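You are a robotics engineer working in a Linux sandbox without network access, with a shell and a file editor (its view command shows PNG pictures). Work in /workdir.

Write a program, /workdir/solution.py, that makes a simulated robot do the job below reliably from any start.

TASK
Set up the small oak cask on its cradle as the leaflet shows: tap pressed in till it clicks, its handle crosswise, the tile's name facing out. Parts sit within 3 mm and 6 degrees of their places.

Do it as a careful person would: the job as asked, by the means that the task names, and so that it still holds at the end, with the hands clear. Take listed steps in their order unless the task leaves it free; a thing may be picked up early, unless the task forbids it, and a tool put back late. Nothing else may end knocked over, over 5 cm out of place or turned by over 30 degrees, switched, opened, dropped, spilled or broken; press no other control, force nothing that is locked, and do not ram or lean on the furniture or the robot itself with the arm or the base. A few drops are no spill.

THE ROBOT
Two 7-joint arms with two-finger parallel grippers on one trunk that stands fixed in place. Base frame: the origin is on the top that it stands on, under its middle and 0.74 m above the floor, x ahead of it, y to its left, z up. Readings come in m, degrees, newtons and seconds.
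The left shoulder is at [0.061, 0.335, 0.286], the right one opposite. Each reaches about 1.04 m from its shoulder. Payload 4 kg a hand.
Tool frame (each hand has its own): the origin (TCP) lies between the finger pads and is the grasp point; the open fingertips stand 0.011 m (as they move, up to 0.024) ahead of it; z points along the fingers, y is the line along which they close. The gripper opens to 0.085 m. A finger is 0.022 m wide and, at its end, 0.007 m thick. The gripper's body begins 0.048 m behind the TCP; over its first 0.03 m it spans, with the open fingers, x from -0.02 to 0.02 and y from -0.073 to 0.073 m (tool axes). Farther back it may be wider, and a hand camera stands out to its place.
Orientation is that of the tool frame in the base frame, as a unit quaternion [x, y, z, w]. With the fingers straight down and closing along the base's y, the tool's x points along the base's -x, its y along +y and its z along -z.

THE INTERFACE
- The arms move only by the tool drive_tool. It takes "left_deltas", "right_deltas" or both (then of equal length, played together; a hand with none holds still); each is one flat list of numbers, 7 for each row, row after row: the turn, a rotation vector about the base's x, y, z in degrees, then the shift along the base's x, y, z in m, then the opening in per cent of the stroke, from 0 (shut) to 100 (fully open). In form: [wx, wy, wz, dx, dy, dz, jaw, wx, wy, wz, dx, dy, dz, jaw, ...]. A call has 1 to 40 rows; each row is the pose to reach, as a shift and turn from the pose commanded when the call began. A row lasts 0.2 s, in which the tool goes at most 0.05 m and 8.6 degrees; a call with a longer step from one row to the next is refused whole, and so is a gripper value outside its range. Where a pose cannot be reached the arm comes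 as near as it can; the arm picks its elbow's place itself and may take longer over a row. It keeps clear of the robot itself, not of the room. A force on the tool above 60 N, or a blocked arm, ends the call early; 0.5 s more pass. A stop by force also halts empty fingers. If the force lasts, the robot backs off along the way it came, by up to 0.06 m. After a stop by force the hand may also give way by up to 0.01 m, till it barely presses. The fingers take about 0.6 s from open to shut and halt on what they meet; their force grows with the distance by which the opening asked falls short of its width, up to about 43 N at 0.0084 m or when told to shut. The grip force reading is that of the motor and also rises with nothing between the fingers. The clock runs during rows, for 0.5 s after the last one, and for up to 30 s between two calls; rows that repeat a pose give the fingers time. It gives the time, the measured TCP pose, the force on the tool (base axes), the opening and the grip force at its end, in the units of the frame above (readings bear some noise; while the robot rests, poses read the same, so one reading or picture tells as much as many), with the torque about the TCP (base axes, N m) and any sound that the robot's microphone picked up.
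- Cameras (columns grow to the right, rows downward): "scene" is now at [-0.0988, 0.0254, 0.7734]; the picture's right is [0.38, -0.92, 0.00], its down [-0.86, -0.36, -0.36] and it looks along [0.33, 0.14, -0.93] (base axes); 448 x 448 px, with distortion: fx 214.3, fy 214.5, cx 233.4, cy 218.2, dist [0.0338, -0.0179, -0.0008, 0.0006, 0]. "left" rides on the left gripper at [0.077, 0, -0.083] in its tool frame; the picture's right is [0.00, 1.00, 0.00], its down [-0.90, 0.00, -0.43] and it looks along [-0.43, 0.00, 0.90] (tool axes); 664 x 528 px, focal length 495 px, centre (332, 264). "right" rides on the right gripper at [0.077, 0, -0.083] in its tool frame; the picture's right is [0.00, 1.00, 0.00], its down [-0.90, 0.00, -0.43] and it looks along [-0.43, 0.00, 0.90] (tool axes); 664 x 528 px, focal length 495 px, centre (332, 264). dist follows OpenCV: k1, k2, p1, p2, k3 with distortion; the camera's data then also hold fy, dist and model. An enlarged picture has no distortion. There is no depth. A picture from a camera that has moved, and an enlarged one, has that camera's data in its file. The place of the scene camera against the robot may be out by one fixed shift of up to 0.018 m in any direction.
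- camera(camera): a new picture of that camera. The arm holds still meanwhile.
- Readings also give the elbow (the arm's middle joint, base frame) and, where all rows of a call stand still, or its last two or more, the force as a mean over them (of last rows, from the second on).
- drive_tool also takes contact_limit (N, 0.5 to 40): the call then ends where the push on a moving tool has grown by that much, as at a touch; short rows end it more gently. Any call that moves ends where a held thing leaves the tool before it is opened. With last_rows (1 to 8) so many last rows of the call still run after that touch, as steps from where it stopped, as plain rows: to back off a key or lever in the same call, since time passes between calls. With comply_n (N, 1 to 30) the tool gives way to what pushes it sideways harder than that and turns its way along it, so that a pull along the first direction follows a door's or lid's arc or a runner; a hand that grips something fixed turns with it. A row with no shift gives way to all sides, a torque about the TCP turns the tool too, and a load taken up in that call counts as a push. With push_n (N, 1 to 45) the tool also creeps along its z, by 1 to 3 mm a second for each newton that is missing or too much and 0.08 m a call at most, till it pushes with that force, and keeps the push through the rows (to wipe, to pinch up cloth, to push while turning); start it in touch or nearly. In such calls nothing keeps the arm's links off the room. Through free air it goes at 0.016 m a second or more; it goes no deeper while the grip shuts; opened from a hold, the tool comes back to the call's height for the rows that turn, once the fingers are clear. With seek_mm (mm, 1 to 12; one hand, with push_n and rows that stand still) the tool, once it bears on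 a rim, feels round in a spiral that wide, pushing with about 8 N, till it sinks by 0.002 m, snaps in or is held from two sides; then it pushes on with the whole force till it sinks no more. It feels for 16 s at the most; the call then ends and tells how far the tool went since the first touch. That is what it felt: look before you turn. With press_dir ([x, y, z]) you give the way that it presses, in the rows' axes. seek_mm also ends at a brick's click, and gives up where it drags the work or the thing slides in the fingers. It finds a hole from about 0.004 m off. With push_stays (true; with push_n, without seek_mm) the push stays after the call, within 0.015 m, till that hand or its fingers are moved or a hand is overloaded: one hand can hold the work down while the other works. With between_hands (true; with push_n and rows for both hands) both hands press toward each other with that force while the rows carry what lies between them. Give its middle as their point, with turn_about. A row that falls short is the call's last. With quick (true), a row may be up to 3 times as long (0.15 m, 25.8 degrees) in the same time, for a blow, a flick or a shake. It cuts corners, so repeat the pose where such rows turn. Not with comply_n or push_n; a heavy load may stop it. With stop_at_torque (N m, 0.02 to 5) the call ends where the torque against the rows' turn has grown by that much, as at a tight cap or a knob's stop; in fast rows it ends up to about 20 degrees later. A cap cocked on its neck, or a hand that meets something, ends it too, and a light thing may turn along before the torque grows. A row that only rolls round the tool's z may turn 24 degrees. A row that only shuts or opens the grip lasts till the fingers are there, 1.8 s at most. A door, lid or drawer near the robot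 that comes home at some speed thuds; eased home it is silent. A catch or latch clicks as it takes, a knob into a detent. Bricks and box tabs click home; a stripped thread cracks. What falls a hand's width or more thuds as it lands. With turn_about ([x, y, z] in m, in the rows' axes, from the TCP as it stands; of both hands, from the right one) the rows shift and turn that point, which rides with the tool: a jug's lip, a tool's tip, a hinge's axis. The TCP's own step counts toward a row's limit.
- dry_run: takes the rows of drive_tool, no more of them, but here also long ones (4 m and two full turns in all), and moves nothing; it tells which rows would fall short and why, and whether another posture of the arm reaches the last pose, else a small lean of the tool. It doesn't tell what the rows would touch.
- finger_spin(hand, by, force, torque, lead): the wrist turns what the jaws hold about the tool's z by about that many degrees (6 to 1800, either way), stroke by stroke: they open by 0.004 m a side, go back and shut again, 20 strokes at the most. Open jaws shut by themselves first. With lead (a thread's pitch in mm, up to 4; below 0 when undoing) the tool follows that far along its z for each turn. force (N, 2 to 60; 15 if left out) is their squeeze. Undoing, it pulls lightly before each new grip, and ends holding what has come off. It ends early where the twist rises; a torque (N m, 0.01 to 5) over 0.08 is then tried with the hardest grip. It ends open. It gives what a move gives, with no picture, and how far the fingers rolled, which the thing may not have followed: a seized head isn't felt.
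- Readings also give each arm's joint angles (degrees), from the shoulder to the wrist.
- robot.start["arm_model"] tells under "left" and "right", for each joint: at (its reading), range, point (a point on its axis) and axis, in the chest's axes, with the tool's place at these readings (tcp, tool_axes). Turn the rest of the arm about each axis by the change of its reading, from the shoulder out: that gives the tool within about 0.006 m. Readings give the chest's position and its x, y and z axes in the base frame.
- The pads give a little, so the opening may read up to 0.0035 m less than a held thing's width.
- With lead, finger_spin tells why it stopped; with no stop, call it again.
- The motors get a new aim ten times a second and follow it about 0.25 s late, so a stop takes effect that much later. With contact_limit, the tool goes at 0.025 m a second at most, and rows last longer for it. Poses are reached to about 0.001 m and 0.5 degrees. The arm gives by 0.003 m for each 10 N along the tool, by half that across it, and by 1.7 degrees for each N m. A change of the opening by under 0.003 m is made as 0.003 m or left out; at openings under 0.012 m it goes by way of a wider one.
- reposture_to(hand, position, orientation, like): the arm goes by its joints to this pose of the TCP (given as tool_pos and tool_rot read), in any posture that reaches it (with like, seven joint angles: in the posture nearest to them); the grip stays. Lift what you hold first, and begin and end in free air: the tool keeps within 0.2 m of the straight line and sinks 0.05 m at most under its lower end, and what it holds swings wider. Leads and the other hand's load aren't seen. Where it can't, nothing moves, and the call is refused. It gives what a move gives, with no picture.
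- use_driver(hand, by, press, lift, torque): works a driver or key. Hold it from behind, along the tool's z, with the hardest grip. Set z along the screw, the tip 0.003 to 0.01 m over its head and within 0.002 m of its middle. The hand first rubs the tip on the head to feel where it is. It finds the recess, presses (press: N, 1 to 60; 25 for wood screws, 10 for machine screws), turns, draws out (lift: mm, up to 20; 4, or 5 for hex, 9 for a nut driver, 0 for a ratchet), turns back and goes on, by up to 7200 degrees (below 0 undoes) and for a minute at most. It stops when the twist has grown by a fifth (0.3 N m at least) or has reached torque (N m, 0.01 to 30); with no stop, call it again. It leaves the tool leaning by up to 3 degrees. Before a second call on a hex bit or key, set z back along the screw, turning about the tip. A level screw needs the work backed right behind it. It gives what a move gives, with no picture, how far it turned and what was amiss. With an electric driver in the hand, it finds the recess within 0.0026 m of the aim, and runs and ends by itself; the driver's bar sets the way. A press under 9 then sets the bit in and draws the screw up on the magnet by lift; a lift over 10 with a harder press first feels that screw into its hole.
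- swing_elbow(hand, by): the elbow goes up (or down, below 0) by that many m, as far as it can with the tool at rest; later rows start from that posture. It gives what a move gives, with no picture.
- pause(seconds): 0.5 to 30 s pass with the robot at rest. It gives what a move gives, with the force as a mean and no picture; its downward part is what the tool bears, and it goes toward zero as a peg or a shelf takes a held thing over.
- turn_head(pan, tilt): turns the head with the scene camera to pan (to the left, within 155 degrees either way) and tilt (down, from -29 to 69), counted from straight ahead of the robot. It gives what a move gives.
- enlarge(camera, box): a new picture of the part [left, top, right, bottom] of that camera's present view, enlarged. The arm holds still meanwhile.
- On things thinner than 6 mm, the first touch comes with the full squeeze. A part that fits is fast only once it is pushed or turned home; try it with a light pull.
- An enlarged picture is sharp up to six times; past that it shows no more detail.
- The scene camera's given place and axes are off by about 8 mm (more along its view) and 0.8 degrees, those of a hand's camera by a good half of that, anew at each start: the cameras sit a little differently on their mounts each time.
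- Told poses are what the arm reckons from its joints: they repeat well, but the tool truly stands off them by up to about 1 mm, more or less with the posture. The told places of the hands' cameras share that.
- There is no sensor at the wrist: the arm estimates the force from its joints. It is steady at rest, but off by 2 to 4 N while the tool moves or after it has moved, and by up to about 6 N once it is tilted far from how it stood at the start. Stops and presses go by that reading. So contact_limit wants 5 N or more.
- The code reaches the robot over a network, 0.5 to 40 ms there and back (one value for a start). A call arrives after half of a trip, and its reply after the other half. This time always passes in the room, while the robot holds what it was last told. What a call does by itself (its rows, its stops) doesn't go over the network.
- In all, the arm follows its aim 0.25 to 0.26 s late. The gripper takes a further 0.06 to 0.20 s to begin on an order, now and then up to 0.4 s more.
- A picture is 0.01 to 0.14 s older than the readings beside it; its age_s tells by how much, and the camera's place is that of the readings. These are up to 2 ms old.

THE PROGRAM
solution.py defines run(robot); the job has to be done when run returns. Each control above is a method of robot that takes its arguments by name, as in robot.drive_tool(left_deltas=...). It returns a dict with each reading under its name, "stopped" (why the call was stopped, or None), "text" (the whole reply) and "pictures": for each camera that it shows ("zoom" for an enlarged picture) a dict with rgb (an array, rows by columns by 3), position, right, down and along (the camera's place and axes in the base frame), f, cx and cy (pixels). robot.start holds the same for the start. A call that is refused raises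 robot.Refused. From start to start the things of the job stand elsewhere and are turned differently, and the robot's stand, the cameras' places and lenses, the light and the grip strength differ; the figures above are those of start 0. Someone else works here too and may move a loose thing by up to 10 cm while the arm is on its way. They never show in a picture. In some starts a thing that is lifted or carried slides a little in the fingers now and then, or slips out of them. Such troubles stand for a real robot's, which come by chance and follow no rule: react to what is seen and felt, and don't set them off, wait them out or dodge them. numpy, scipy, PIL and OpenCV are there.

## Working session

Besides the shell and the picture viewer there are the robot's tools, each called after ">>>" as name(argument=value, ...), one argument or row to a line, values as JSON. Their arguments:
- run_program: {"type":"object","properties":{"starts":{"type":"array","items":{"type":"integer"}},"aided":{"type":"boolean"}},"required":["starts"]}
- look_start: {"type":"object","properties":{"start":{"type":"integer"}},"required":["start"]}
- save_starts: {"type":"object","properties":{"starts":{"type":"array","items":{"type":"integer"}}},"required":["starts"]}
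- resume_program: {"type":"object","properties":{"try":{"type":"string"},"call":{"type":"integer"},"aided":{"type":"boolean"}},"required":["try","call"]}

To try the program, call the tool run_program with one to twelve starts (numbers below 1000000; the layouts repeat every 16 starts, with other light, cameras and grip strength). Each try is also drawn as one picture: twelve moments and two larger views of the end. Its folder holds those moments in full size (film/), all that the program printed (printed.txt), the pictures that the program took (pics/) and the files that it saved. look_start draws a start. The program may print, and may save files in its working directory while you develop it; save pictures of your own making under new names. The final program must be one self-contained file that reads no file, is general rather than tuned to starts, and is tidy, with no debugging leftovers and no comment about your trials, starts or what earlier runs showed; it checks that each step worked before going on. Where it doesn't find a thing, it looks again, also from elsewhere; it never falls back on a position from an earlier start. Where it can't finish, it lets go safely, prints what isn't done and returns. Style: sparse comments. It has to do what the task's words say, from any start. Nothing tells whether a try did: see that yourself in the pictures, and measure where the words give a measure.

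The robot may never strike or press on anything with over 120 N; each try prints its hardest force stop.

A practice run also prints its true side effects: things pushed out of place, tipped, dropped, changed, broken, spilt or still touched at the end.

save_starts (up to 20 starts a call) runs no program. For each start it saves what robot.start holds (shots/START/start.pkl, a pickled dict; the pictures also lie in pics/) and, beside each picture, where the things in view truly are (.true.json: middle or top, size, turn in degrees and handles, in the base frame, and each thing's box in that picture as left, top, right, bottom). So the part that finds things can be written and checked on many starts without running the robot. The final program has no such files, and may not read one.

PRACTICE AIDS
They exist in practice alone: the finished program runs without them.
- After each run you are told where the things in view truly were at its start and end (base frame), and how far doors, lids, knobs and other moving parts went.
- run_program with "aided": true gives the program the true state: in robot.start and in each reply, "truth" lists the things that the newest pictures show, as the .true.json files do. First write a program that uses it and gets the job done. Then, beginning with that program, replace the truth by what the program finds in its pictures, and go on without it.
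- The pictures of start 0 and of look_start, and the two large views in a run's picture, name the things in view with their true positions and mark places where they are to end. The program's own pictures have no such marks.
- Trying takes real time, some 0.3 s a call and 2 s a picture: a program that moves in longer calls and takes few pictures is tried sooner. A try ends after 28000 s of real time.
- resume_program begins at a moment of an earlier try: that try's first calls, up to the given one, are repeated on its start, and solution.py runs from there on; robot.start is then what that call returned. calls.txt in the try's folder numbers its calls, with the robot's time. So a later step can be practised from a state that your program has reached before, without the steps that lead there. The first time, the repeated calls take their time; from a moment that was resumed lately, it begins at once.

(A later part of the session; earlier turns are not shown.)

```bash
cd /workdir; cat src/00_geom.py src/10_shape.py src/20_parts.py
```

```text
"""Sets up the table cask: tile, cup, cask, tap, handle, bung and vent peg, in the leaflet's order."""
from contextlib import suppress
from dataclasses import dataclass
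from functools import cached_property
from operator import itemgetter

import cv2
import numpy as np
from scipy.spatial import cKDTree
from scipy.spatial.transform import Rotation

MM = 0.001
EX, EY, EZ = np.eye(3)


class Trouble(Exception):
    """A step that could not be finished; lost is a part that has to be looked for again."""
    lost = None


class Missing(Trouble):
    def __init__(self, part):
        super().__init__(f'the {part.name} is not where it was expected')
        self.lost = None if part.held else part


# ---------------------------------------------------------------- poses

def unit(v):
    v = np.asarray(v, float)
    return v / np.linalg.norm(v, axis=-1, keepdims=True)


def pose(R=None, p=(0, 0, 0)):
    T = np.eye(4)
    T[:3, :3] = np.eye(3) if R is None else R
    T[:3, 3] = p
    return T


def shift(*p):
    return pose(None, np.ravel(p))


def turn(axis, degrees):
    return pose(Rotation.from_rotvec(unit(axis) * degrees, degrees=True).as_matrix())


def twist(v):
    return pose(Rotation.from_rotvec(v[3:]).as_matrix(), v[:3])


def untwist(T):
    return np.r_[T[:3, 3], Rotation.from_matrix(T[:3, :3]).as_rotvec()]


def inv(T):
    return pose(T[:3, :3].T, -T[:3, :3].T @ T[:3, 3])


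def adjoint(T):
    R = T[:3, :3]
    return np.block([[R, np.cross(T[:3, 3], R.T).T], [0 * R, R]])


def carry(T, P):
    return np.asarray(P, float) @ T[:3, :3].T + T[:3, 3]


def frame(z, x, p=(0, 0, 0)):
    z = unit(z)
    x = unit(x - z * np.dot(x, z))
    return pose(np.column_stack([x, np.cross(z, x), z]), p)


def flat(x, y, yaw=0.0, z=0.0):
    return shift(x, y, z) @ turn(EZ, yaw)


def yaw_of(T):
    return np.degrees(np.arctan2(T[1, 0], T[0, 0]))


def angle(a, b):
    return np.degrees(np.arccos(np.clip(unit(a) @ unit(b), -1, 1)))


def apart(A, B):
    """Distance (m) and angle (degrees) between two poses."""
    v = untwist(inv(A) @ B)
    return np.linalg.norm(v[:3]), np.degrees(np.linalg.norm(v[3:]))


def between(A, B, t):
    w = Rotation.from_matrix(B[:3, :3] @ A[:3, :3].T).as_rotvec()
    return pose(Rotation.from_rotvec(w * t).as_matrix() @ A[:3, :3], A[:3, 3] + t * (B[:3, 3] - A[:3, 3]))


def interpolate(way, step, swing):
    """Poses along way, at most step (m) and swing (degrees) apart, and closer at either end."""
    marks = np.r_[0, np.cumsum([max(d / step, a / swing, 1e-6) for d, a in map(apart, way, way[1:])])]
    speed = np.ones(int(np.ceil(marks[-1])) + 2 * (marks[-1] > 1))
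    speed[[0, -1]] = 0.5
    rows = []
    for s in np.interp(np.cumsum(speed) / speed.sum() * marks[-1], marks, range(len(way))):
        i = min(int(s), len(way) - 2)
        rows.append(between(way[i], way[i + 1], s - i))
    return rows


# ---------------------------------------------------------------- shapes (sizes in mm)

class Shape:
    """A part's edges and volume, in its own frame."""

    def __init__(self, spacing):
        self.spacing = spacing
        self.curves, self.cones, self.solids, self.hollows = [], [], [], []

    def count(self, length):
        return max(2, int(length / self.spacing))

    def path(self, *corners, closed=False):
        corners = np.array(corners + corners[:1] * closed, float)
        for a, b in zip(corners, corners[1:]):
            n = self.count(np.linalg.norm(b - a))
            P = a + np.linspace(0, 1, 2 * n + 1)[1::2, None] * (b - a)
            self.curves.append((P * MM, np.tile(unit(b - a), (n, 1))))

    def arc(self, at, radius, height, first=0, last=360):
        n = self.count(radius * np.radians(last - first))
        a = np.radians(np.linspace(first, last, 2 * n + 1)[1::2])
        P = np.c_[radius * np.cos(a), radius * np.sin(a), np.full(n, height)]
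        self.curves.append((carry(at, P * MM), np.c_[-np.sin(a), np.cos(a), 0 * a] @ at[:3, :3].T))

    def prism(self, outline, low, high, at=np.eye(4), hollow=False, edges='lhs'):
        """A convex outline (anticlockwise) drawn out along z; edges at its low and high end and its sides."""
        xy = np.array(outline, float)
        normal = unit(np.roll(xy, -1, 0) - xy) @ [[0, -1], [1, 0]]
        reach = (normal * xy).sum(1)

        def depth(P):
            Q = carry(inv(at), P) / MM
            return np.minimum((reach - Q[:, :2] @ normal.T).min(1), np.minimum(Q[:, 2] - low, high - Q[:, 2]))

        (self.hollows if hollow else self.solids).append(depth)
        ends = [carry(at, np.c_[xy, np.full(len(xy), z)] * MM) / MM for z in (low, high)]
        for key, end in zip('lh', ends):
            if key in edges:
                self.path(*end, closed=True)
        if 's' in edges:
            for a, b in zip(*ends):
                self.path(a, b)

    def box(self, x, y, z, **how):
        self.prism([(x[0], y[0]), (x[1], y[0]), (x[1], y[1]), (x[0], y[1])], *z, **how)

    def lathe(self, profile, rings=(), at=np.eye(4), hollow=False):
        """A profile of (radius, height) turned about z; rings are the corners that show as circles."""
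        r, z = np.array(profile, float).T

        def depth(P):
            Q = carry(inv(at), P) / MM
            side = np.interp(Q[:, 2], z, r) - np.hypot(Q[:, 0], Q[:, 1])
            return np.minimum(side, np.minimum(Q[:, 2] - z[0], z[-1] - Q[:, 2]))

        (self.hollows if hollow else self.solids).append(depth)
        for i in rings:
            self.arc(at, r[i], z[i])
        for i in range(len(r) - 1):
            if not hollow and z[i + 1] - z[i] > 1.5:
                n = self.count(z[i + 1] - z[i])
                self.cones.append((at, r[i] * MM, z[i] * MM, r[i + 1] * MM, z[i + 1] * MM, n))

    def depth(self, P):
        """How many mm each point lies inside the part; below 0 outside."""
        d = np.max([f(P) for f in self.solids], axis=0)
        for f in self.hollows:
            d = np.minimum(d, -f(P))
        return d

    def edges(self, eye):
        """Points and directions of the creases, and of the outline as it is seen from eye."""
        curves = list(self.curves)
        for at, r0, z0, r1, z1, n in self.cones:
            e = carry(inv(at), eye)
            cosine = (r0 + (r1 - r0) / (z1 - z0) * (e[2] - z0)) / max(np.hypot(e[0], e[1]), 1e-6)
            if abs(cosine) < 0.97:
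                for a in np.arctan2(e[1], e[0]) + np.arccos(cosine) * np.array([1, -1]):
                    A, B = carry(at, [[r * np.cos(a), r * np.sin(a), z] for r, z in ((r0, z0), (r1, z1))])
                    curves.append((A + np.linspace(0, 1, 2 * n + 1)[1::2, None] * (B - A), np.tile(unit(B - A), (n, 1))))
        return np.vstack([c[0] for c in curves]), np.vstack([c[1] for c in curves])

    def finish(self):
        P = np.vstack([self.edges(eye)[0] for eye in (EX + 0.1 * EY, EY + 0.1 * EZ, EZ + 0.1 * EX)])
        self.low, self.high = P.min(0) - 0.004, P.max(0) + 0.004
        return self

    def hides(self, eye, P):
        """Which points the part hides from eye."""
        ray = unit(eye - P)
        with np.errstate(divide='ignore', invalid='ignore'):
            bounds = (np.array([self.low, self.high])[:, None] - P) / ray
        near = np.maximum(np.nanmax(bounds.min(0), axis=1), 0.0008)
        far = np.minimum(np.nanmin(bounds.max(0), axis=1), np.linalg.norm(eye - P, axis=1))
        hidden = far > near
        if hidden.any():
            t = near[hidden, None] + (far - near)[hidden, None] * np.linspace(0, 1, 32) ** 2
            Q = P[hidden, None] + t[..., None] * ray[hidden, None]
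            hidden[hidden] = (self.depth(Q.reshape(-1, 3)).reshape(t.shape) > 0.15).any(1)
        return hidden


ALONG_X = frame(EX, EY)
ALONG_Y = frame(EY, EZ)


# ---------------------------------------------------------------- the parts, as the leaflet draws them

def cradle_shape():
    """Origin: the bench under the seated cask's middle; x to the slot, y to the ring."""
    s = Shape(5)
    s.box((-60.5, 101.5), (-94, 159.8), (0, 10.8))
    s.box((78.1, 97.9), (-35.8, 35.8), (10.8, 24), edges='hs')
    s.box((-5.3, 5.3), (-36, 36), (10.8, 40.5), edges='h')
    saddle = shift(0, 0, 0.1185) @ ALONG_Y
    s.lathe([(60, -60), (60, 60)], at=saddle, hollow=True)
    for near, far in ((36, 50), (-50, -36)):
        s.box((-56, 56), (near, far), (10.8, 83), edges='s')
        for side in (1, -1):
            s.path((48 * side, near, 83), (56 * side, near, 83), (56 * side, far, 83), (48 * side, far, 83))
        for y in (near, far):
            s.arc(saddle, 60, y, 128, 232)
    s.spacing = 3
    s.box((83.2, 92.8), (-29, 29), (10.8, 24.01), hollow=True, edges='h')
    for radius in (24.4, 28.2):
        s.arc(shift(0, 0.1163, 0), radius, 15.5)
    return s.finish()


def belly(y):
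    return 62 - 10.1 * (y / 80) ** 2


def cask_shape(holes_only=False):
    """Origin: its middle; y to the tap hole, z to the bung hole."""
    s = Shape(5)
    s.lathe([(belly(y), y) for y in np.linspace(-80, 80, 11)], (0, 10), ALONG_Y)
    for y in (22, 32, 62, 75, -22, -32, -62, -75):
        s.arc(ALONG_Y, belly(y) + 0.3, y)
    s.lathe([(44.8, 65.7), (44.8, 80), (44.8, 120)], (0, 1), ALONG_Y, True)
    s.lathe([(44.8, -120), (44.8, -80), (44.8, -65.7)], (1, 2), ALONG_Y, True)
    s.finish()
    if holes_only:
        s.curves, s.cones = [], []
    s.spacing = 1.5
    s.arc(np.eye(4), 11, 61.6)
    s.arc(shift(0, 0, -0.0265) @ ALONG_Y, 7.4, 65.7)
    return s


def holder_shape(length):
    s = Shape(5)
    s.box((-length / 2, length / 2), (-35, 35), (0, 24))
    return s.finish()


def tile_shape():
    """Origin: the middle of its foot; the name faces -y."""
    s = Shape(2)
    s.prism([(0, -26.8), (1.8, -28.1), (40, -28.1), (40, 28.1), (1.8, 28.1), (0, 26.8)], -4.05, 4.05, ALONG_Y)
    return s.finish()


def cup_shape():
    s = Shape(3)
    s.lathe([(21.4, 0), (23.8, 3.2), (23.9, 6.9), (28, 30)], (0, 1, 2, 3))
    s.lathe([(19.5, 5.5), (24.4, 30.01)], (0, 1), hollow=True)
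    return s.finish()


def tap_shape():
    """Origin: the middle of its block; x to the tip, z to the handle's hole."""
    s = Shape(2)
    s.box((-12, 12.5), (-11.8, 11.8), (-12, 11.4))
    s.lathe([(10.2, 12.5), (9.1, 42.3), (10.9, 46.7), (10.9, 50.8), (7.3, 50.81), (7.3, 64.7), (5.6, 68.9)], (3, 6), ALONG_X)
    s.lathe([(5, -28), (5, -12)], (0,))
    s.spacing = 1.2
    s.lathe([(5.4, -6.3), (5.4, 10.5), (5.9, 11.41)], (0, 2), hollow=True)
    return s.finish()


def handle_shape():
    """Origin: its foot; the bar runs along y."""
    s = Shape(2)
    half = [(8, 22), (19, 30), (19, 40), (15, 44)]
    s.prism(half + [(-y, z) for y, z in half[::-1]], -5, 5, ALONG_X)
    s.lathe([(3.7, 0), (5.2, 3.1), (5.2, 22)], (0,))
    return s.finish()


def bung_shape():
    s = Shape(2)
    s.lathe([(8.5, 0), (10.6, 4.3), (10.6, 16), (13.6, 23.3), (13.6, 34)], (0, 3, 4))
    s.spacing = 1.2
    s.arc(np.eye(4), 4.4, 34)
    return s.finish()


def peg_shape():
    s = Shape(1.2)
    s.lathe([(1.95, 0), (3.2, 3.3), (3.2, 18.5), (6.35, 24), (6.35, 36), (4, 39)], (0, 5))
    return s.finish()


def fingertip(width):
    """How far the fingertips stand ahead of the TCP at this opening (both in m)."""
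    def rise(w):
        return np.sqrt(0.057 ** 2 - (w / 2 - 0.005) ** 2)

    return 0.0111 + 0.0116 * (rise(width) - rise(0.085)) / (rise(0) - rise(0.085))


def fingers(width):
    s = Shape(1.5)
    tip = fingertip(width) / MM
    for side in (1, -1):
        pad, seam, back = side * (width / MM / 2 + np.array([0.05, 1.55, 6.65]))
        s.path((11, seam, tip - 4.7), (11, seam, tip - 37.5), (11, back, tip - 37.5), (11, back, tip - 4.7))
        s.path((9.55, pad, tip - 1.4), (9.55, back, tip - 1.4))
        if width > 0.03:
            s.path((6.3, pad, tip), (-6.3, pad, tip))
            s.path((-11, pad, tip - 4.7), (-11, pad, tip - 30))
        s.box((-11, 11), sorted((pad, back)), (tip - 37.5, tip - 3), edges='')
        s.box((-8, 8), sorted((pad, back)), (tip - 37.5, tip), edges='')
        s.box((-7, 7), sorted((pad + 3 * side, pad + 16 * side)), (tip - 70, tip - 13), edges='')
    s.low, s.high = np.array([-0.012, -0.065, -0.06]), np.array([0.012, 0.065, 0.026])
    return s
```

```bash
cd /workdir; cat src/30_fit.py src/35_find.py src/40_arm.py
```

```text
# ---------------------------------------------------------------- fitting shapes to pictures

CAMERA = frame([-np.sin(np.radians(25.5)), 0, np.cos(np.radians(25.5))], EY, [0.077, 0, -0.083])


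class Body:
    """Something with a pose to be found: T is the estimate, drawn toward prior by sigma (mm, degrees).

    All three count in the frame of its parent: another body, a hand, or None for the base.
    """

    def __init__(self, shape, T, sigma=(1,) * 6, parent=None):
        self.shape = shape
        self.expect(parent, T, sigma)

    def expect(self, parent, T, sigma):
        self.parent, self.T, self.prior = parent, T, T
        self.sigma = np.r_[np.array(sigma[:3]) * MM, np.radians(sigma[3:])]

    @property
    def place(self):
        return self.parent.place @ self.T if self.parent else self.T

    @property
    def chain(self):
        return [*self.parent.chain, self] if isinstance(self.parent, Body) else [self]


class View:
    """One picture with its camera; mount is the camera's error on its mount, slack the arm's at this pose."""

    def __init__(self, picture, hand):
        self.rgb = np.ascontiguousarray(picture['rgb'][..., :3])
        self.soft = cv2.GaussianBlur(self.rgb.astype(np.float32), (0, 0), 0.7)
        self.f, self.centre = picture['f'], np.array([picture['cx'], picture['cy']]) - 0.5
        axes = np.column_stack([picture[k] for k in ('right', 'down', 'along')])
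        self.told = pose(Rotation.from_matrix(axes).as_matrix(), picture['position'])
        self.hand, self.mount = hand, hand.mount
        self.slack = Body(None, np.eye(4), (0.6, 0.6, 0.6, 0.12, 0.12, 0.12))
        self.fingers = Body(fingers(hand.width), np.eye(4), parent=hand)

    @property
    def tool(self):
        return self.told @ self.slack.T @ inv(CAMERA)

    @property
    def camera(self):
        return self.told @ self.slack.T @ self.mount.T

    def seen(self, body):
        """The body's pose in the camera's frame."""
        if body.parent is self.hand:
            return inv(self.camera) @ self.tool @ body.T
        return inv(self.camera) @ body.place

    def pixels(self, Q):
        return self.f * Q[..., :2] / np.maximum(Q[..., 2:], 1e-3) + self.centre

    def project(self, P):
        return self.pixels(carry(inv(self.camera), P))

    def inside(self, uv, border=3):
        return ((uv > border) & (uv < np.array(self.rgb.shape[1::-1]) - 1 - border)).all(-1)

    def outline(self, body, others=(), whole=False):
        """The body's visible edge points: in its frame, in the picture, their normals there, and how much each tells.

        All tell alike, but on a held part as much as they move when that slides, and less where they crowd together.
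        """
        M = self.seen(body)
        P, D = body.shape.edges(inv(M)[:3, 3])
        Q = carry(M, P)
        keep = (whole | self.inside(self.pixels(Q))) & (Q[:, 2] > 0.03)
        for other in {body} if whole and body.parent is not self.hand else {body, self.fingers, *others}:
            back = inv(self.seen(other))
            keep[keep] = ~other.shape.hides(back[:3, 3], carry(back, Q[keep]))
        P, Q, D = P[keep], Q[keep], D[keep] @ M[:3, :3].T
        uv = self.pixels(Q)
        along = self.pixels(Q + 1e-4 * D) - uv
        spread = np.linalg.norm(along, axis=1) * Q[:, 2] / (1e-4 * self.f)
        P, Q, uv, along, spread = (values[spread > 0.2] for values in (P, Q, uv, along, spread))
        normal = unit(along) @ [[0, 1], [-1, 0]]
        if body.parent is not self.hand:
            return P, uv, normal, np.ones(len(P))
        g = np.c_[normal, -(normal * Q[:, :2]).sum(1) / Q[:, 2]] @ CAMERA[:3, :3].T
        return P, uv, normal, (np.hypot(g[:, 0], g[:, 2]) + 0.1) * spread

    def profiles(self, uv, normal, steps):
        """Colours across each edge point."""
        grid = uv[:, None] + steps[:, None] * normal[:, None]
        side = 1.3 * normal[:, None, ::-1] * [1, -1]
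        maps = [(grid + k * side).astype(np.float32) for k in (-1, 0, 1)]
        return sum(cv2.remap(self.soft, m, None, cv2.INTER_LINEAR, borderMode=cv2.BORDER_REPLICATE) for m in maps) / 3

    @cached_property
    def warmth(self):
        """How much redder than the bench each pixel is."""
        ratio = np.log((self.soft[..., 0] + 4) / (self.soft[..., 2] + 4))
        pale = ratio[(ratio > -0.15) & (ratio < 0.55) & (self.soft[..., 1] > 0.5 * np.median(self.soft[..., 1]))]
        return cv2.blur(ratio - (np.median(pale) if pale.size else 0.25), (3, 3))

    @cached_property
    def ridges(self):
        """For eight directions, how clear an edge passes near each pixel."""
        gx, gy = (cv2.Sobel(np.sqrt(self.soft), cv2.CV_32F, *d, scale=1 / 8) for d in ((1, 0), (0, 1)))
        a, b = (gx * gx - gy * gy).sum(2), 2 * (gx * gy).sum(2)
        size = np.hypot(a, b) + 1e-9
        clear = size / (size + 0.2 ** 2)
        turns = np.arange(8) * np.pi / 4
        maps = [(clear * np.maximum((a * np.cos(t) + b * np.sin(t)) / size, 0) ** 2).astype(np.float32) for t in turns]
        return np.array([cv2.GaussianBlur(cv2.dilate(m, np.ones((5, 5))), (0, 0), 1.5) for m in maps])

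    def sample(self, image, uv, *layer):
        u, v = np.moveaxis(np.clip(np.rint(uv).astype(int), 0, np.array(self.rgb.shape[1::-1]) - 1), -1, 0)
        return image[(*layer, v, u)]

    def rate(self, body, shifts, points=80):
        """How well the body's edges would agree for each of these shifts (camera axes)."""
        M = self.seen(body)
        P, _, normal, telling = self.outline(body, whole=True)
        if len(P) < 12:
            return np.zeros(len(shifts))
        total = telling.cumsum()
        some = np.searchsorted(total, (np.arange(points) + 0.5) / points * total[-1])
        layer = np.rint(np.arctan2(normal[some, 1], normal[some, 0]) * 8 / np.pi).astype(int) % 8
        uv = self.pixels(carry(M, P[some]) + shifts[:, None])
        return np.where(self.inside(uv), self.sample(self.ridges, uv, layer), 0.25).mean(1)

    def edges_near(self, uv, normal, reach):
        """For each point, the offset of the likeliest edge within reach (pixels) and how clear it is, 0 to 1."""
        steps = np.arange(-2 * int(reach) - 3, 2 * int(reach) + 4) / 2
        colour = self.profiles(uv, normal, steps)
        slope = np.linalg.norm(colour[:, 2:] - colour[:, :-2], axis=2)
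        before, here, after = slope[:, :-2], slope[:, 1:-1], slope[:, 2:]
        score = np.sqrt(here) * ((here >= before) & (here > after)) * np.exp(-(steps[2:-2] / reach) ** 2)
        at = np.arange(len(uv)), score.argmax(1)
        bend = np.minimum(before[at] - 2 * here[at] + after[at], -1e-6)
        offset = steps[2:-2][at[1]] + np.clip(0.25 * (before[at] - after[at]) / bend, -0.25, 0.25)
        contrast = here[at] * np.sqrt(110 / (colour[:, 2:-2][at].mean(1) + 10))
        return offset, np.clip((contrast - 4) / 12, 0, 1) * (score[at] > 0)


def crowded(uv, normal):
    """Points with another edge of the model close beside them."""
    pairs = cKDTree(uv).query_pairs(5.0, output_type='ndarray')
    i, j = pairs.T
    across = np.abs(((uv[j] - uv[i]) * normal[i]).sum(1))
    close = (across > 1.0) & (across < 3.5) & (np.abs((normal[i] * normal[j]).sum(1)) > 0.9)
    return np.isin(np.arange(len(uv)), pairs[close])


def match(view, body, others, reach):
    P, uv, normal, _ = view.outline(body, others)
    if len(P) < 6:
        return None
    offset, clear = view.edges_near(uv, normal, reach)
    weight = clear * np.where(crowded(uv, normal), 0.15, 1)
    return P, uv + offset[:, None] * normal, normal, weight * min(1, 120 / max(weight.sum(), 1))


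def linearise(view, body, P, target, normal):
    """Errors of matched points in pixels, and their slopes for a motion of the body and of the camera."""
    M = view.seen(body)
    Q = carry(M, P)
    error = ((target - view.pixels(Q)) * normal).sum(1)
    g = view.f / Q[:, 2:] * np.c_[normal, -(normal * Q[:, :2]).sum(1) / Q[:, 2]]
    own = g @ M[:3, :3]
    return error, np.c_[own, np.cross(P, own)], -np.c_[g, np.cross(Q, g)]


def fit(pairs, free, others=(), reaches=(8, 5, 3, 2)):
    """Moves the free bodies (parts, mounts, slacks) till the edges agree for each pair of view and body."""
    column = {body: slice(6 * i, 6 * i + 6) for i, body in enumerate(free)}
    size = 6 * len(column)
    for reach in reaches:
        found = [(view, body, match(view, body, others, reach)) for view, body in pairs]
        for scale in (0.6 * reach, 0.35 * reach, 0.25 * reach):
            H, b = np.zeros((size, size)), np.zeros(size)
            for body, c in column.items():
                root = np.kron(np.eye(2), body.T[:3, :3]) / body.sigma[:, None]
                H[c, c] += root.T @ root
                b[c] += root.T @ root @ untwist(inv(body.T) @ body.prior)
            for view, body, matched in found:
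                if matched is None:
                    continue
                error, by_body, by_camera = linearise(view, body, *matched[:3])
                weight = matched[3] / (1 + (error / scale) ** 2) ** 2
                J = np.zeros((len(error), size))
                slopes = {link: by_body @ adjoint(inv(body.place) @ link.place) for link in body.chain}
                slopes.update({view.mount: by_camera, view.slack: by_camera * (body.parent is not view.hand)})
                for what in slopes.keys() & column.keys():
                    J[:, column[what]] = slopes[what]
                H += J.T @ (J * weight[:, None])
                b += J.T @ (weight * error)
            step = np.linalg.solve(H, b)
            for body, c in column.items():
                body.T = body.T @ twist(step[c])


def agreement(view, body, others=()):
    """The share of the body's visible edge points that lie on an edge of the picture."""
    _, uv, normal, telling = view.outline(body, others)
    if len(uv) < 12:
        return 0.0
    offset, clear = view.edges_near(uv, normal, 3)
    return np.average((np.abs(offset) < 1.3) & (clear > 0.1), weights=telling)


# ---------------------------------------------------------------- finding things

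HELD = (0.6, 0.3, 1.2, 1, 1.2, 1)


def grid(*axes):
    return np.stack(np.meshgrid(*axes, indexing='ij'), -1).reshape(-1, len(axes))


def seat_camera(view):
    """Finds the camera's place on its mount from the fingers in the picture."""
    steps = np.arange(-14, 14.1, 0.8) * MM
    shifts = grid(steps, steps, steps)
    view.mount.T = shift(-shifts[view.rate(view.fingers, shifts, 60).argmax()])
    fit([(view, view.fingers)], [view.mount], reaches=(4, 3, 2))


def lock_on(view, body, others):
    """Fits one body from where it is expected, else from the best start nearby; gives its agreement."""
    def settle(T, reaches):
        body.T = T
        fit([(view, body)], [body], others, reaches)
        return agreement(view, body, others), body.T

    expected = body.T
    best = settle(expected, (8, 5, 3))
    if best[0] < 0.8:
        body.T = expected
        steps = np.arange(-0.012, 0.012, 0.003 * max(view.seen(body)[2, 3], 0.1))
        shifts = grid(steps, steps, [0])
        starts = [shift(shifts[view.rate(body, shifts).argmax()] @ view.seen(body)[:3, :3])]
        starts += [turn(axis, degrees) for axis in np.eye(3)[body.sigma[3:] > 0.1] for degrees in (-8, 8)]
        score, T = max((settle(expected @ start, (5, 3, 3)) for start in starts), key=itemgetter(0))
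        if score > best[0] + 0.12:
            best = score, T
    body.T = best[1]
    return best[0]


def follow_slide(view, body, others):
    """Fits a held part, which may have slid between the pads, most likely straight down; gives its agreement."""
    expected, down = body.T, -view.tool[2, :3]

    def doubt(shifts, degrees):
        sunk = np.maximum(shifts @ down, 0)
        return 20 * np.linalg.norm(shifts - np.multiply.outer(sunk, down), axis=-1) + 3 * sunk + degrees / 70

    def settle(T):
        body.expect(view.hand, T, HELD)
        fit([(view, body)], [body], others, (4, 3, 2))
        moved, score = body.T @ inv(expected), agreement(view, body, others)
        return score - doubt(moved[:3, 3], apart(moved, np.eye(4))[1]), score, body.T

    shifts, guesses = grid(np.arange(-15, 15, 0.6), [0], np.arange(-5, 22, 0.6)) * MM, []
    for tilt in range(-16, 17, 2):
        body.T = turn(EY, tilt) @ expected
        rating = view.rate(body, shifts @ CAMERA[:3, :3]) - doubt(shifts, abs(tilt)) / 2
        guesses.append((rating.max(), shift(shifts[rating.argmax()]) @ body.T))
    starts = [expected, *(T for _, T in sorted(guesses, key=itemgetter(0))[-5:])]
    _, score, T = max(map(settle, starts), key=itemgetter(0))
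    body.expect(view.hand, T, HELD)
    return score


def follow_sag(view, body, others):
    """Fits a part that hangs from the other hand, and may have swung down about its own x; gives its agreement."""
    expected, results = body.T, []
    for degrees in range(0, -20, -6):
        body.T = body.prior = turn(expected[:3, 0], degrees) @ expected
        results.append((lock_on(view, body, others), body.T))
        if results[-1][0] > 0.75:
            break
    score, body.T = max(results, key=itemgetter(0))
    body.prior = body.T
    return score


def search(view, part, rests, centre, radius, others=()):
    """Looks for a part in one of its rest poses within radius of centre; gives its agreement and pose."""
    steps = np.arange(-radius, radius, 0.005 * view.camera[2, 3] + 0.0005)
    spots = grid(centre[0] + steps, centre[1] + steps, [0])
    middle = (part.shape.low + part.shape.high) / 2
    uv = view.project(spots + carry(rests[0], middle) * EZ)
    tinted = cv2.blur(((view.warmth > part.warmth[0]) & (view.warmth < part.warmth[1])).astype(np.float32), (15, 15))
    spots = spots[view.inside(uv) & (view.sample(tinted, uv) > 0.2)]
    trial, guesses = Body(part.shape, np.eye(4)), []
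    cells = np.floor((spots[:, :2] - centre[:2]) / 0.2 + 0.5)
    for cell in np.unique(cells, axis=0):
        near = spots[(cells == cell).all(1)]
        mean = near.mean(0)
        for rest in rests:
            trial.T = shift(mean - carry(rest, middle) * [1, 1, 0]) @ rest
            rating = view.rate(trial, (near - mean) @ view.camera[:3, :3], 60)
            guesses.append((rating.max(), shift(near[rating.argmax()] - mean) @ trial.T))
    results = []
    for _, T in sorted(guesses, key=itemgetter(0))[-8:]:
        trial.expect(None, T, (5, 5, 2, 1, 1, 5))
        fit([(view, trial)], [trial], others, (8, 5, 3))
        shown = len(view.outline(trial, others)[0]) / max(len(view.outline(trial, whole=True)[0]), 1)
        results.append((agreement(view, trial, others) * min(1, shown / 0.8), trial.T))
    return max(results, key=itemgetter(0), default=(0.0, None))


def find_roll(view, cask):
    """Turns the cask's pose about its axis till its two holes agree with the view."""
    holes = Body(cask_shape(holes_only=True), np.eye(4), parent=cask)

    def evidence(degrees):
        holes.T = turn(EY, degrees)
        return (view.rate(holes, np.zeros((1, 3)))[0] - 0.75) * len(view.outline(holes)[0])

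    cask.T = cask.prior = cask.T @ turn(EY, max(range(-180, 180, 3), key=evidence))


def printed(view, tile):
    """Whether the tile's -y face, which the view has to show, bears the name."""
    face = grid(np.arange(-20, 20, 0.5), [-4.05], np.arange(15, 33, 0.5)) * MM
    dark, light = np.percentile(view.sample(view.soft[..., 1], view.project(carry(tile.place, face))), (5, 80))
    return dark < 0.82 * light


def turned(rest, step, span=360, middle=0):
    return [turn(EZ, middle + yaw) @ rest for yaw in np.arange(-span / 2, span / 2, step)]


# ---------------------------------------------------------------- arms

def hover(side, lean=0.0, at=(0, 0, 0)):
    """A downward tool pose with the camera toward azimuth side; lean tips the wrist toward the camera's side."""
    return shift(at) @ turn(EZ, side) @ turn(EY, lean) @ turn(EX, 180)


def gaze(target, distance, side, slant=0.0):
    """The tool pose whose camera looks at target from azimuth side, slant degrees off the vertical."""
    T = hover(side, slant - 25.5)
    camera = T @ CAMERA
    return shift(target - distance * camera[:3, 2] - camera[:3, 3]) @ T


def back(T, distance):
    return T @ shift(0, 0, -distance)


def above(T, height):
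    return shift(0, 0, height) @ T


def euler(order, angles):
    return Rotation.from_euler(order, angles).as_matrix()


class Arm:
    """An arm's joint angles in closed form, good to a few degrees."""
    SWIVELS = np.radians(np.arange(-90, 91, 10))

    def __init__(self, start, name):
        model = start['arm_model'][name]
        points = np.array(model['point']) @ start['chest axes'] + start['chest position']
        self.shoulder = np.r_[points[0, :2], points[1, 2]]
        self.upper, self.fore = np.linalg.norm(points[[3, 5]] - points[[1, 3]], axis=1)
        self.reach = np.linalg.norm(np.subtract(model['tcp'], model['point'][5]))
        self.low, self.high = np.array(model['range']).T
        self.inward = 0.18 if name == 'left' else 0.4
        up = np.sign(model['axis'][0][2])
        self.signs = np.array([up, 1, -up, 1, -up, 1, -up])

    def postures(self, T):
        """Joint angles for each swivel of the elbow and either wrist flip, and the degrees left to the nearest limit.

        An elbow that swings in toward the other arm counts as at a limit.
        """
        wrist = back(T, self.reach)[:3, 3] - self.shoulder
        span = np.clip(np.linalg.norm(wrist), 0.12, self.upper + self.fore - 1e-4)
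        line = unit(wrist)
        along = (span ** 2 + self.upper ** 2 - self.fore ** 2) / (2 * span)
        up = unit(EZ - line * line[2])
        round_ = np.outer(np.cos(self.SWIVELS), up) + np.outer(np.sin(self.SWIVELS), np.cross(line, up))
        elbow = along * line + np.sqrt(self.upper ** 2 - along ** 2) * round_
        q = np.zeros((len(elbow), 7))
        q[:, 0], q[:, 1] = np.arctan2(elbow[:, 1], elbow[:, 0]), np.arccos(elbow[:, 2] / self.upper)
        behind = elbow[:, :2] @ wrist[:2] < 0
        q[behind, 0] += np.pi
        q[behind, 1] *= -1
        fore = np.einsum('nji,nj->ni', euler('ZY', q[:, :2]), unit(span * line - elbow))
        q[:, 2], q[:, 3] = np.arctan2(fore[:, 1], fore[:, 0]), np.arccos(fore[:, 2])
        rest = (euler('ZY', q[:, :2]) @ euler('ZY', q[:, 2:4])).transpose(0, 2, 1) @ T[:3, :3] @ np.diag([-1, -1, 1])
        q[:, 4], q[:, 5] = np.arctan2(rest[:, 1, 2], rest[:, 0, 2]), np.arccos(np.clip(rest[:, 2, 2], -1, 1))
        q[:, 6] = np.arctan2(rest[:, 2, 1], -rest[:, 2, 0])
        flipped = q * [1, 1, 1, 1, 1, -1, 1] + np.pi * np.array([0, 0, 0, 0, 1, 0, 1])
        q = (np.degrees(np.vstack([q, flipped])) * self.signs + 180) % 360 - 180
        margin = np.minimum(q - self.low, self.high - q)
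        margin[:, 3] = np.minimum(2 * margin[:, 3], q[:, 3] - 15)
        aside = self.inward + np.sign(self.shoulder[1]) * elbow[:, 1]
        return q, np.minimum(margin.min(1), np.tile(3 + 500 * aside, 2))

    def follow(self, path):
        """The best posture to begin a chain of poses with, and its worth: below -50 where it cannot be followed."""
        q, margin = map(np.array, zip(*(self.postures(T) for T in path)))
        torn = (np.abs(np.diff(q, axis=0)) > 170).any((0, 2))
        least = margin.min(0) - 3
        worth = np.minimum(least, 15) - 100 * (torn | (least < 0))
        worth -= np.tile(np.abs(np.degrees(self.SWIVELS)), 2) / 4 + 0.02 * np.abs(q[0, :, 4])
        return q[0, worth.argmax()], worth.max()
```

```bash
cd /workdir; cat src/45_hand.py src/50_bench.py
```

```text
def hull(width):
    """Points on a gripper's outside (tool frame), and how many times each one's distance from a thing counts."""
    def block(x, y, z):
        axes = [np.linspace(a, b, int(abs(b - a) / 11) + 2) for a, b in (x, y, z)]
        P = grid(*axes)
        return P[sum(np.isin(P[:, i], axes[i][[0, -1]]) for i in range(3)) > 0]

    def barrel(radius, z):
        a, h = grid(np.arange(24) * np.pi / 12, np.arange(*z, 15)).T
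        return np.c_[radius * np.cos(a), radius * np.sin(a), h]

    half, tip = width / MM / 2, fingertip(width) / MM
    pads = np.vstack([block((-9, 9), (s * half, s * (half + 6.6)), (tip - 37, tip - 1.5)) for s in (1, -1)])
    contour = np.array([(half + 12, tip - 24), (half + 31, tip - 47), (61 + 0.28 * half, -60), (61 + 0.16 * half, -85)])
    y, z = (np.interp(np.linspace(0, 3, 13), range(4), values) for values in contour.T)
    links = [np.c_[x * np.where(z < tip - 40, 14, 8), s * y, z] for x in (-1, 0, 1) for s in (1, -1)]
    body = np.vstack([*links, block((-20, 20), (-13 - half, 13 + half), (-78, tip - 52)),
                      block((-60, -30), (-20, 20), (-110, -70)), block((55, 95), (-22, 22), (-102, -60)),
                      block((30, 76), (-45, 45), (-170, -130)), barrel(40, (-150, -70)), barrel(48, (-370, -150))])
    return np.vstack([pads, body]) * MM, np.r_[np.full(len(pads), 3), np.ones(len(body))]


class Hand:
    """One arm with its gripper and camera."""
    CRUISE = 0.29

    def __init__(self, robot, name, readings, home):
        self.robot, self.name, self.readings, self.home = robot, name, readings, home
        self.arm = Arm(robot.start, name)
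        self.mount = Body(None, np.eye(4), (4, 4, 4, 0.5, 0.5, 0.5))
        self.bias, self.tare, self.jaw = np.eye(4), np.zeros(3), 100
        readings[f'{name}_aim'] = self.read('tool_pos')

    def call(self, control, **arguments):
        reply = getattr(self.robot, control)(**arguments)
        self.readings.update(reply)
        self.readings['sounds'] += [line for line in reply['text'].splitlines() if line.startswith('heard')]
        for name in ('left', 'right'):
            rows = arguments.get(f'{name}_deltas')
            if reply['stopped'] or name == arguments.get('hand') or rows and 'out of reach' in reply['text']:
                self.readings[f'{name}_aim'] = np.array(self.readings[f'{name}_tool_pos'])
            elif rows:
                self.readings[f'{name}_aim'] = self.readings[f'{name}_aim'] + rows[-4:-1]
        return reply

    def read(self, key):
        return np.array(self.readings[f'{self.name}_{key}'], float)

    @property
    def told(self):
        return pose(Rotation.from_quat(self.read('tool_rot')).as_matrix(), self.read('tool_pos'))

    @property
    def place(self):
        """The tool's told pose, corrected by the last picture."""
        return self.told @ self.bias

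    @property
    def width(self):
        return float(self.read('grip_width'))

    @property
    def load(self):
        return self.read('ft_force') - self.tare

    def zero(self):
        self.tare = self.read('ft_force')

    def deltas(self, rows, begin):
        turns = [Rotation.from_matrix(T[:3, :3] @ begin[:3, :3].T).as_rotvec(degrees=True) for T in rows]
        return [float(v) for w, T in zip(turns, rows) for v in (*w, *(T[:3, 3] - begin[:3, 3]), self.jaw)]

    def drive(self, rows, begin, **how):
        return self.call('drive_tool', **{f'{self.name}_deltas': self.deltas(rows, begin)}, **how)

    def reach(self, *way, step=0.035, swing=7.0, opening=None, **how):
        """Drives the tool straight from pose to pose; tells whether it got there."""
        if opening is not None:
            self.jaw = float(np.clip(opening / 0.085 * 100, 0, 100))
        lag = self.read('aim') - self.read('tool_pos')
        begin = shift(lag if np.linalg.norm(lag) > 0.002 else lag / 2) @ self.place
        rows = interpolate([begin, *way], step, swing)
        rows.append(rows[-1])
        for i in range(0, len(rows), 40):
            if self.drive(rows[i:i + 40], begin, **how)['stopped']:
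                return False
            begin = rows[i:i + 40][-1]
        distance, degrees = apart(self.place, begin)
        return distance < 0.008 and degrees < 4

    def move(self, *way, **how):
        if not self.reach(*way, **how):
            raise Trouble(f'the {self.name} hand was stopped on its way')

    def open(self, opening):
        self.jaw = float(np.clip(opening / 0.085 * 100, 0, 100))
        self.drive([np.eye(4)] * 3, np.eye(4))

    def overhead(self, T):
        """T raised to cruising height, and moved in or out where the arm would be stretched or cramped there."""
        top = above(T, max(0, self.CRUISE - T[2, 3]))
        wrist = back(top, self.arm.reach)[:3, 3] - self.arm.shoulder
        span = np.linalg.norm(wrist)
        return shift(1.2 * (np.clip(span, 0.25, 0.66) - span) * unit(wrist * [1, 1, 0])) @ top

    def reposture(self, *path):
        """Goes by the joints to the first pose of path; tells whether it stands in a posture that can follow the rest."""
        posture, _ = self.arm.follow(path)
        try:
            reply = self.call('reposture_to', hand=self.name, position=path[0][:3, 3].tolist(), like=posture.tolist(),
                              orientation=Rotation.from_matrix(path[0][:3, :3]).as_quat().tolist())
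        except self.robot.Refused:
            return False
        if reply['stopped']:
            raise Trouble(f'the {self.name} hand was stopped on its way')
        return np.abs(self.read('joint angles') - posture)[3:].max() < 50

    def travel(self, path):
        """Goes over everything to the first pose of path, by a detour where there is no straight way."""
        over = self.overhead(path[0])
        if (climb := self.CRUISE - self.place[2, 3]) > 0.02:
            self.reach(above(self.place, 0.3 * climb), self.overhead(self.place))
        self.bias = np.eye(4)
        for detour in ([], [self.home], [above(over, 0.08), *path], [above(self.home, 0.08)]):
            if detour:
                self.reposture(*detour)
            if self.reposture(over, *path):
                break
        else:
            self.move(over)
        if apart(self.place, path[0])[0] > 0.003:
            self.move(path[0])

    def stand_at(self, T):
        distance, degrees = apart(self.place, T)
        if distance > 0.02 or degrees > 10:
            self.travel([T])

    def look(self):
        return View(self.call('camera', camera=self.name)['pictures'][self.name], self)


def bear(loads):
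    """Shifts the hands' aims together, so that each comes nearer to bearing its load (N, base axes)."""
    rows = {}
    for hand, load in loads.items():
        offset = np.clip((hand.load - load) * 0.5, -9, 9) * MM
        rows[f'{hand.name}_deltas'] = hand.deltas([shift(t * offset) for t in (0.3, 0.7, 1, 1)], np.eye(4))
    next(iter(loads)).call('drive_tool', **rows)


# ---------------------------------------------------------------- what is on the bench

STANDING = (3, 3, 0.05, 0.05, 0.05, 2)
CHOCKED = (3, 3, 1, 0.05, 0.05, 2)
SEATED = (0.7, 0.7, 0.4, 1.5, 1.5, 1.5)
LOOSE = (1.5, 1.5, 2, 3, 3, 3)
BLUE, BROWN, ORANGE = (-2, -0.35), (0.12, 1.2), (0.55, 2)
UPRIGHT = np.eye(4)
UNSEEN = shift(0, 0, -1)
SEEN, GLIMPSED = 0.42, 0.3


class Part(Body):
    """A thing of the job: it lies on the bench in one of its rest poses, sits in a seat of its parent, or is held."""

    def __init__(self, name, shape, warmth=None, rests=(), parent=None, seat=UNSEEN):
        super().__init__(shape, seat, SEATED if parent else STANDING, parent)
        self.name, self.warmth, self.rests = name, warmth, rests

    @property
    def held(self):
        return isinstance(self.parent, Hand)

    def sit(self, parent, seat, sigma):
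        now = inv(parent.place) @ self.place
        self.expect(parent, seat, sigma)
        self.T = now

    def come_loose(self):
        self.expect(None, self.place, LOOSE)

    def stand(self, T):
        """Takes T, put square on the bench, as its pose."""
        rest = min(self.rests, key=lambda rest: apart(pose(rest[:3, :3]), pose(T[:3, :3]))[1])
        self.expect(None, flat(T[0, 3], T[1, 3], yaw_of(T @ inv(rest))) @ rest, STANDING)


def fixtures():
    """The camera pole's foot and the arms' columns."""
    s = Shape(20)
    s.lathe([(47, 0), (47, 30), (38, 31), (38, 80)])
    s.box((-100, 78), (-30, 30), (78, 96))
    s.lathe([(30, 96), (22, 400)], at=shift(-0.02, 0, 0))
    for y in (0.33, -0.33):
        s.lathe([(48, 0), (48, 200), (62, 230), (62, 340)], at=shift(0.06, y, 0))
    return Body(s.finish(), np.eye(4))


class Bench:
    """The hands, the parts, and what the cameras have shown of them."""

    def __init__(self, robot):
        self.readings = dict(robot.start, sounds=[])
        self.left = Hand(robot, 'left', self.readings, hover(30, 0, (0.36, 0.64, 0.3)))
        self.right = Hand(robot, 'right', self.readings, hover(30, 0, (0.4, -0.25, 0.3)))
        self.fixtures = fixtures()
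        self.cradle = Part('cradle', cradle_shape(), BROWN, turned(UPRIGHT, 5, 90))
        self.cask = Part('cask', cask_shape(), BROWN, turned(shift(0, 0, 0.0743), 8, 176))
        self.cup = Part('cup', cup_shape(), ORANGE, [UPRIGHT])
        self.tile_holder = Part('tile holder', holder_shape(150), BLUE, turned(UPRIGHT, 6, 180, 90))
        self.tap_holder = Part('tap holder', holder_shape(210), BLUE, turned(UPRIGHT, 5, 180, 90))
        self.tile = Part('tile', tile_shape(), parent=self.tile_holder, seat=shift(-0.03, 0, 0.014))
        self.peg = Part('vent peg', peg_shape(), parent=self.tile_holder, seat=shift(0.045, 0, 0.013))
        self.tap = Part('tap', tap_shape(), parent=self.tap_holder, seat=flat(-0.0345, 0, 180, 0.0365) @ turn(EY, 2))
        self.handle = Part('handle', handle_shape(), parent=self.tap_holder, seat=shift(0.02, 0, 0.01))
        self.bung = Part('bung', bung_shape(), parent=self.tap_holder, seat=shift(0.075, 0, 0.014))
        self.parts = [self.cradle, self.cask, self.cup, self.tile_holder, self.tap_holder,
                      self.tile, self.tap, self.handle, self.bung, self.peg]

    def clearance(self, points, without=(), weights=1):
        """The least distance of these points from the bench and what is on it, up to 0.03 m."""
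        room = np.minimum(points[:, 2], 0.03)
        for body in (self.fixtures, *self.parts):
            local = carry(inv(body.place), points)
            near = ((local > body.shape.low - 0.03) & (local < body.shape.high + 0.03)).all(1)
            if body not in without and near.any():
                room[near] = np.minimum(room[near], -body.shape.depth(local[near]) * MM)
        return (room * weights).min()

    def room_for(self, tool, width, without=()):
        points, weights = hull(width)
        return self.clearance(carry(tool, points), without, weights)

    def room_along(self, way, width, without=()):
        return min(self.room_for(T, width, without) for T in interpolate(way, 0.012, 6))

    def in_sight(self, tool, part):
        """Whether a hand's camera has a free view of the part between its fingers."""
        def hides(body, behind, ahead):
            M = inv(body.place)
            return body.shape.hides((M @ back(tool, behind) @ CAMERA)[:3, 3], carry(M @ tool, [ahead * EZ]))[0]

        return not (hides(self.fixtures, 0, 0.04) or any(hides(body, 0.03, 0.01) for body in self.parts if body is not part))

    def study(self, view, *wanted):
        """Fits these parts, and what they sit on, to a picture; gives each one's agreement with it."""
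        parts = list(dict.fromkeys(link for part in wanted for link in part.chain))
        shown = []
        for part in parts:
            before = part.T
            if part is part.chain[0]:
                part.prior = before
            follow = follow_slide if part.parent is view.hand else follow_sag if part.held else lock_on
            if follow(view, part, self.parts) > 0.4:
                shown.append(part)
            else:
                part.T = before
        fit([(view, part) for part in shown], [*parts, view.slack], self.parts, (3, 2, 2))
        view.hand.bias = inv(view.hand.told) @ view.tool
        return {part: agreement(view, part, self.parts) for part in parts}

    def see(self, hand, *wanted, on=None, least=SEEN):
        """Takes a picture in which these parts have to show about where they are expected, and what they go on."""
        scores = self.study(hand.look(), *filter(None, (on, *wanted)))
        if on and max(scores[link] for link in on.chain) < SEEN:
            raise Missing(on)
        for part in wanted:
            if scores[part] < least:
                raise Missing(part)

    def discover(self, view, part, centre, radius):
        score, T = search(view, part, part.rests, centre, radius)
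        if score > 0.68:
            part.stand(T)
        return score > 0.68

    def survey(self, hand, wanted, viewpoints):
        """Finds each wanted part about the middle of its area, and with the same pictures the camera's mount."""
        views, missing = [], dict(wanted)
        for viewpoint in viewpoints:
            hand.travel([gaze(*viewpoint)])
            views.append(hand.look())
            if len(views) == 1:
                seat_camera(views[0])
            missing = {part: area for part, area in missing.items() if not self.discover(views[-1], part, *area)}
            if not missing and len(views) > 2:
                break
        else:
            raise Trouble(f'found no {" or ".join(part.name for part in missing)}')
        pairs = [(view, part) for view in views for part in wanted]
        fit(pairs, [*wanted, *(view.slack for view in views)], self.parts, (8, 5))
        pairs = [pair for pair in pairs if agreement(*pair, self.parts) > 0.5] + [(view, view.fingers) for view in views]
        fit(pairs, [hand.mount, *wanted, *(view.slack for view in views)], self.parts, (4, 3, 2, 2))
        for part in wanted:
            self.face_round(part, views)

    def face_round(self, holder, views):
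        """Turns a holder end for end where the parts in it then agree better with the pictures."""
        def score(T):
            holder.stand(T)
            return sum(agreement(view, part, self.parts) for view in views for part in self.parts if part.parent is holder)

        holder.stand(max((holder.T, holder.T @ turn(EZ, 180)), key=score))

    def viewpoints(self, hand, target, distance, sides, slants):
        """Those poses looking at target that the arm can take in free air."""
        poses = [gaze(target, distance, side, slant) for slant in slants for side in sides]
        return [T for T in poses if hand.arm.follow([T])[1] > -5 and self.room_for(T, 0.085) > 0.025]
```

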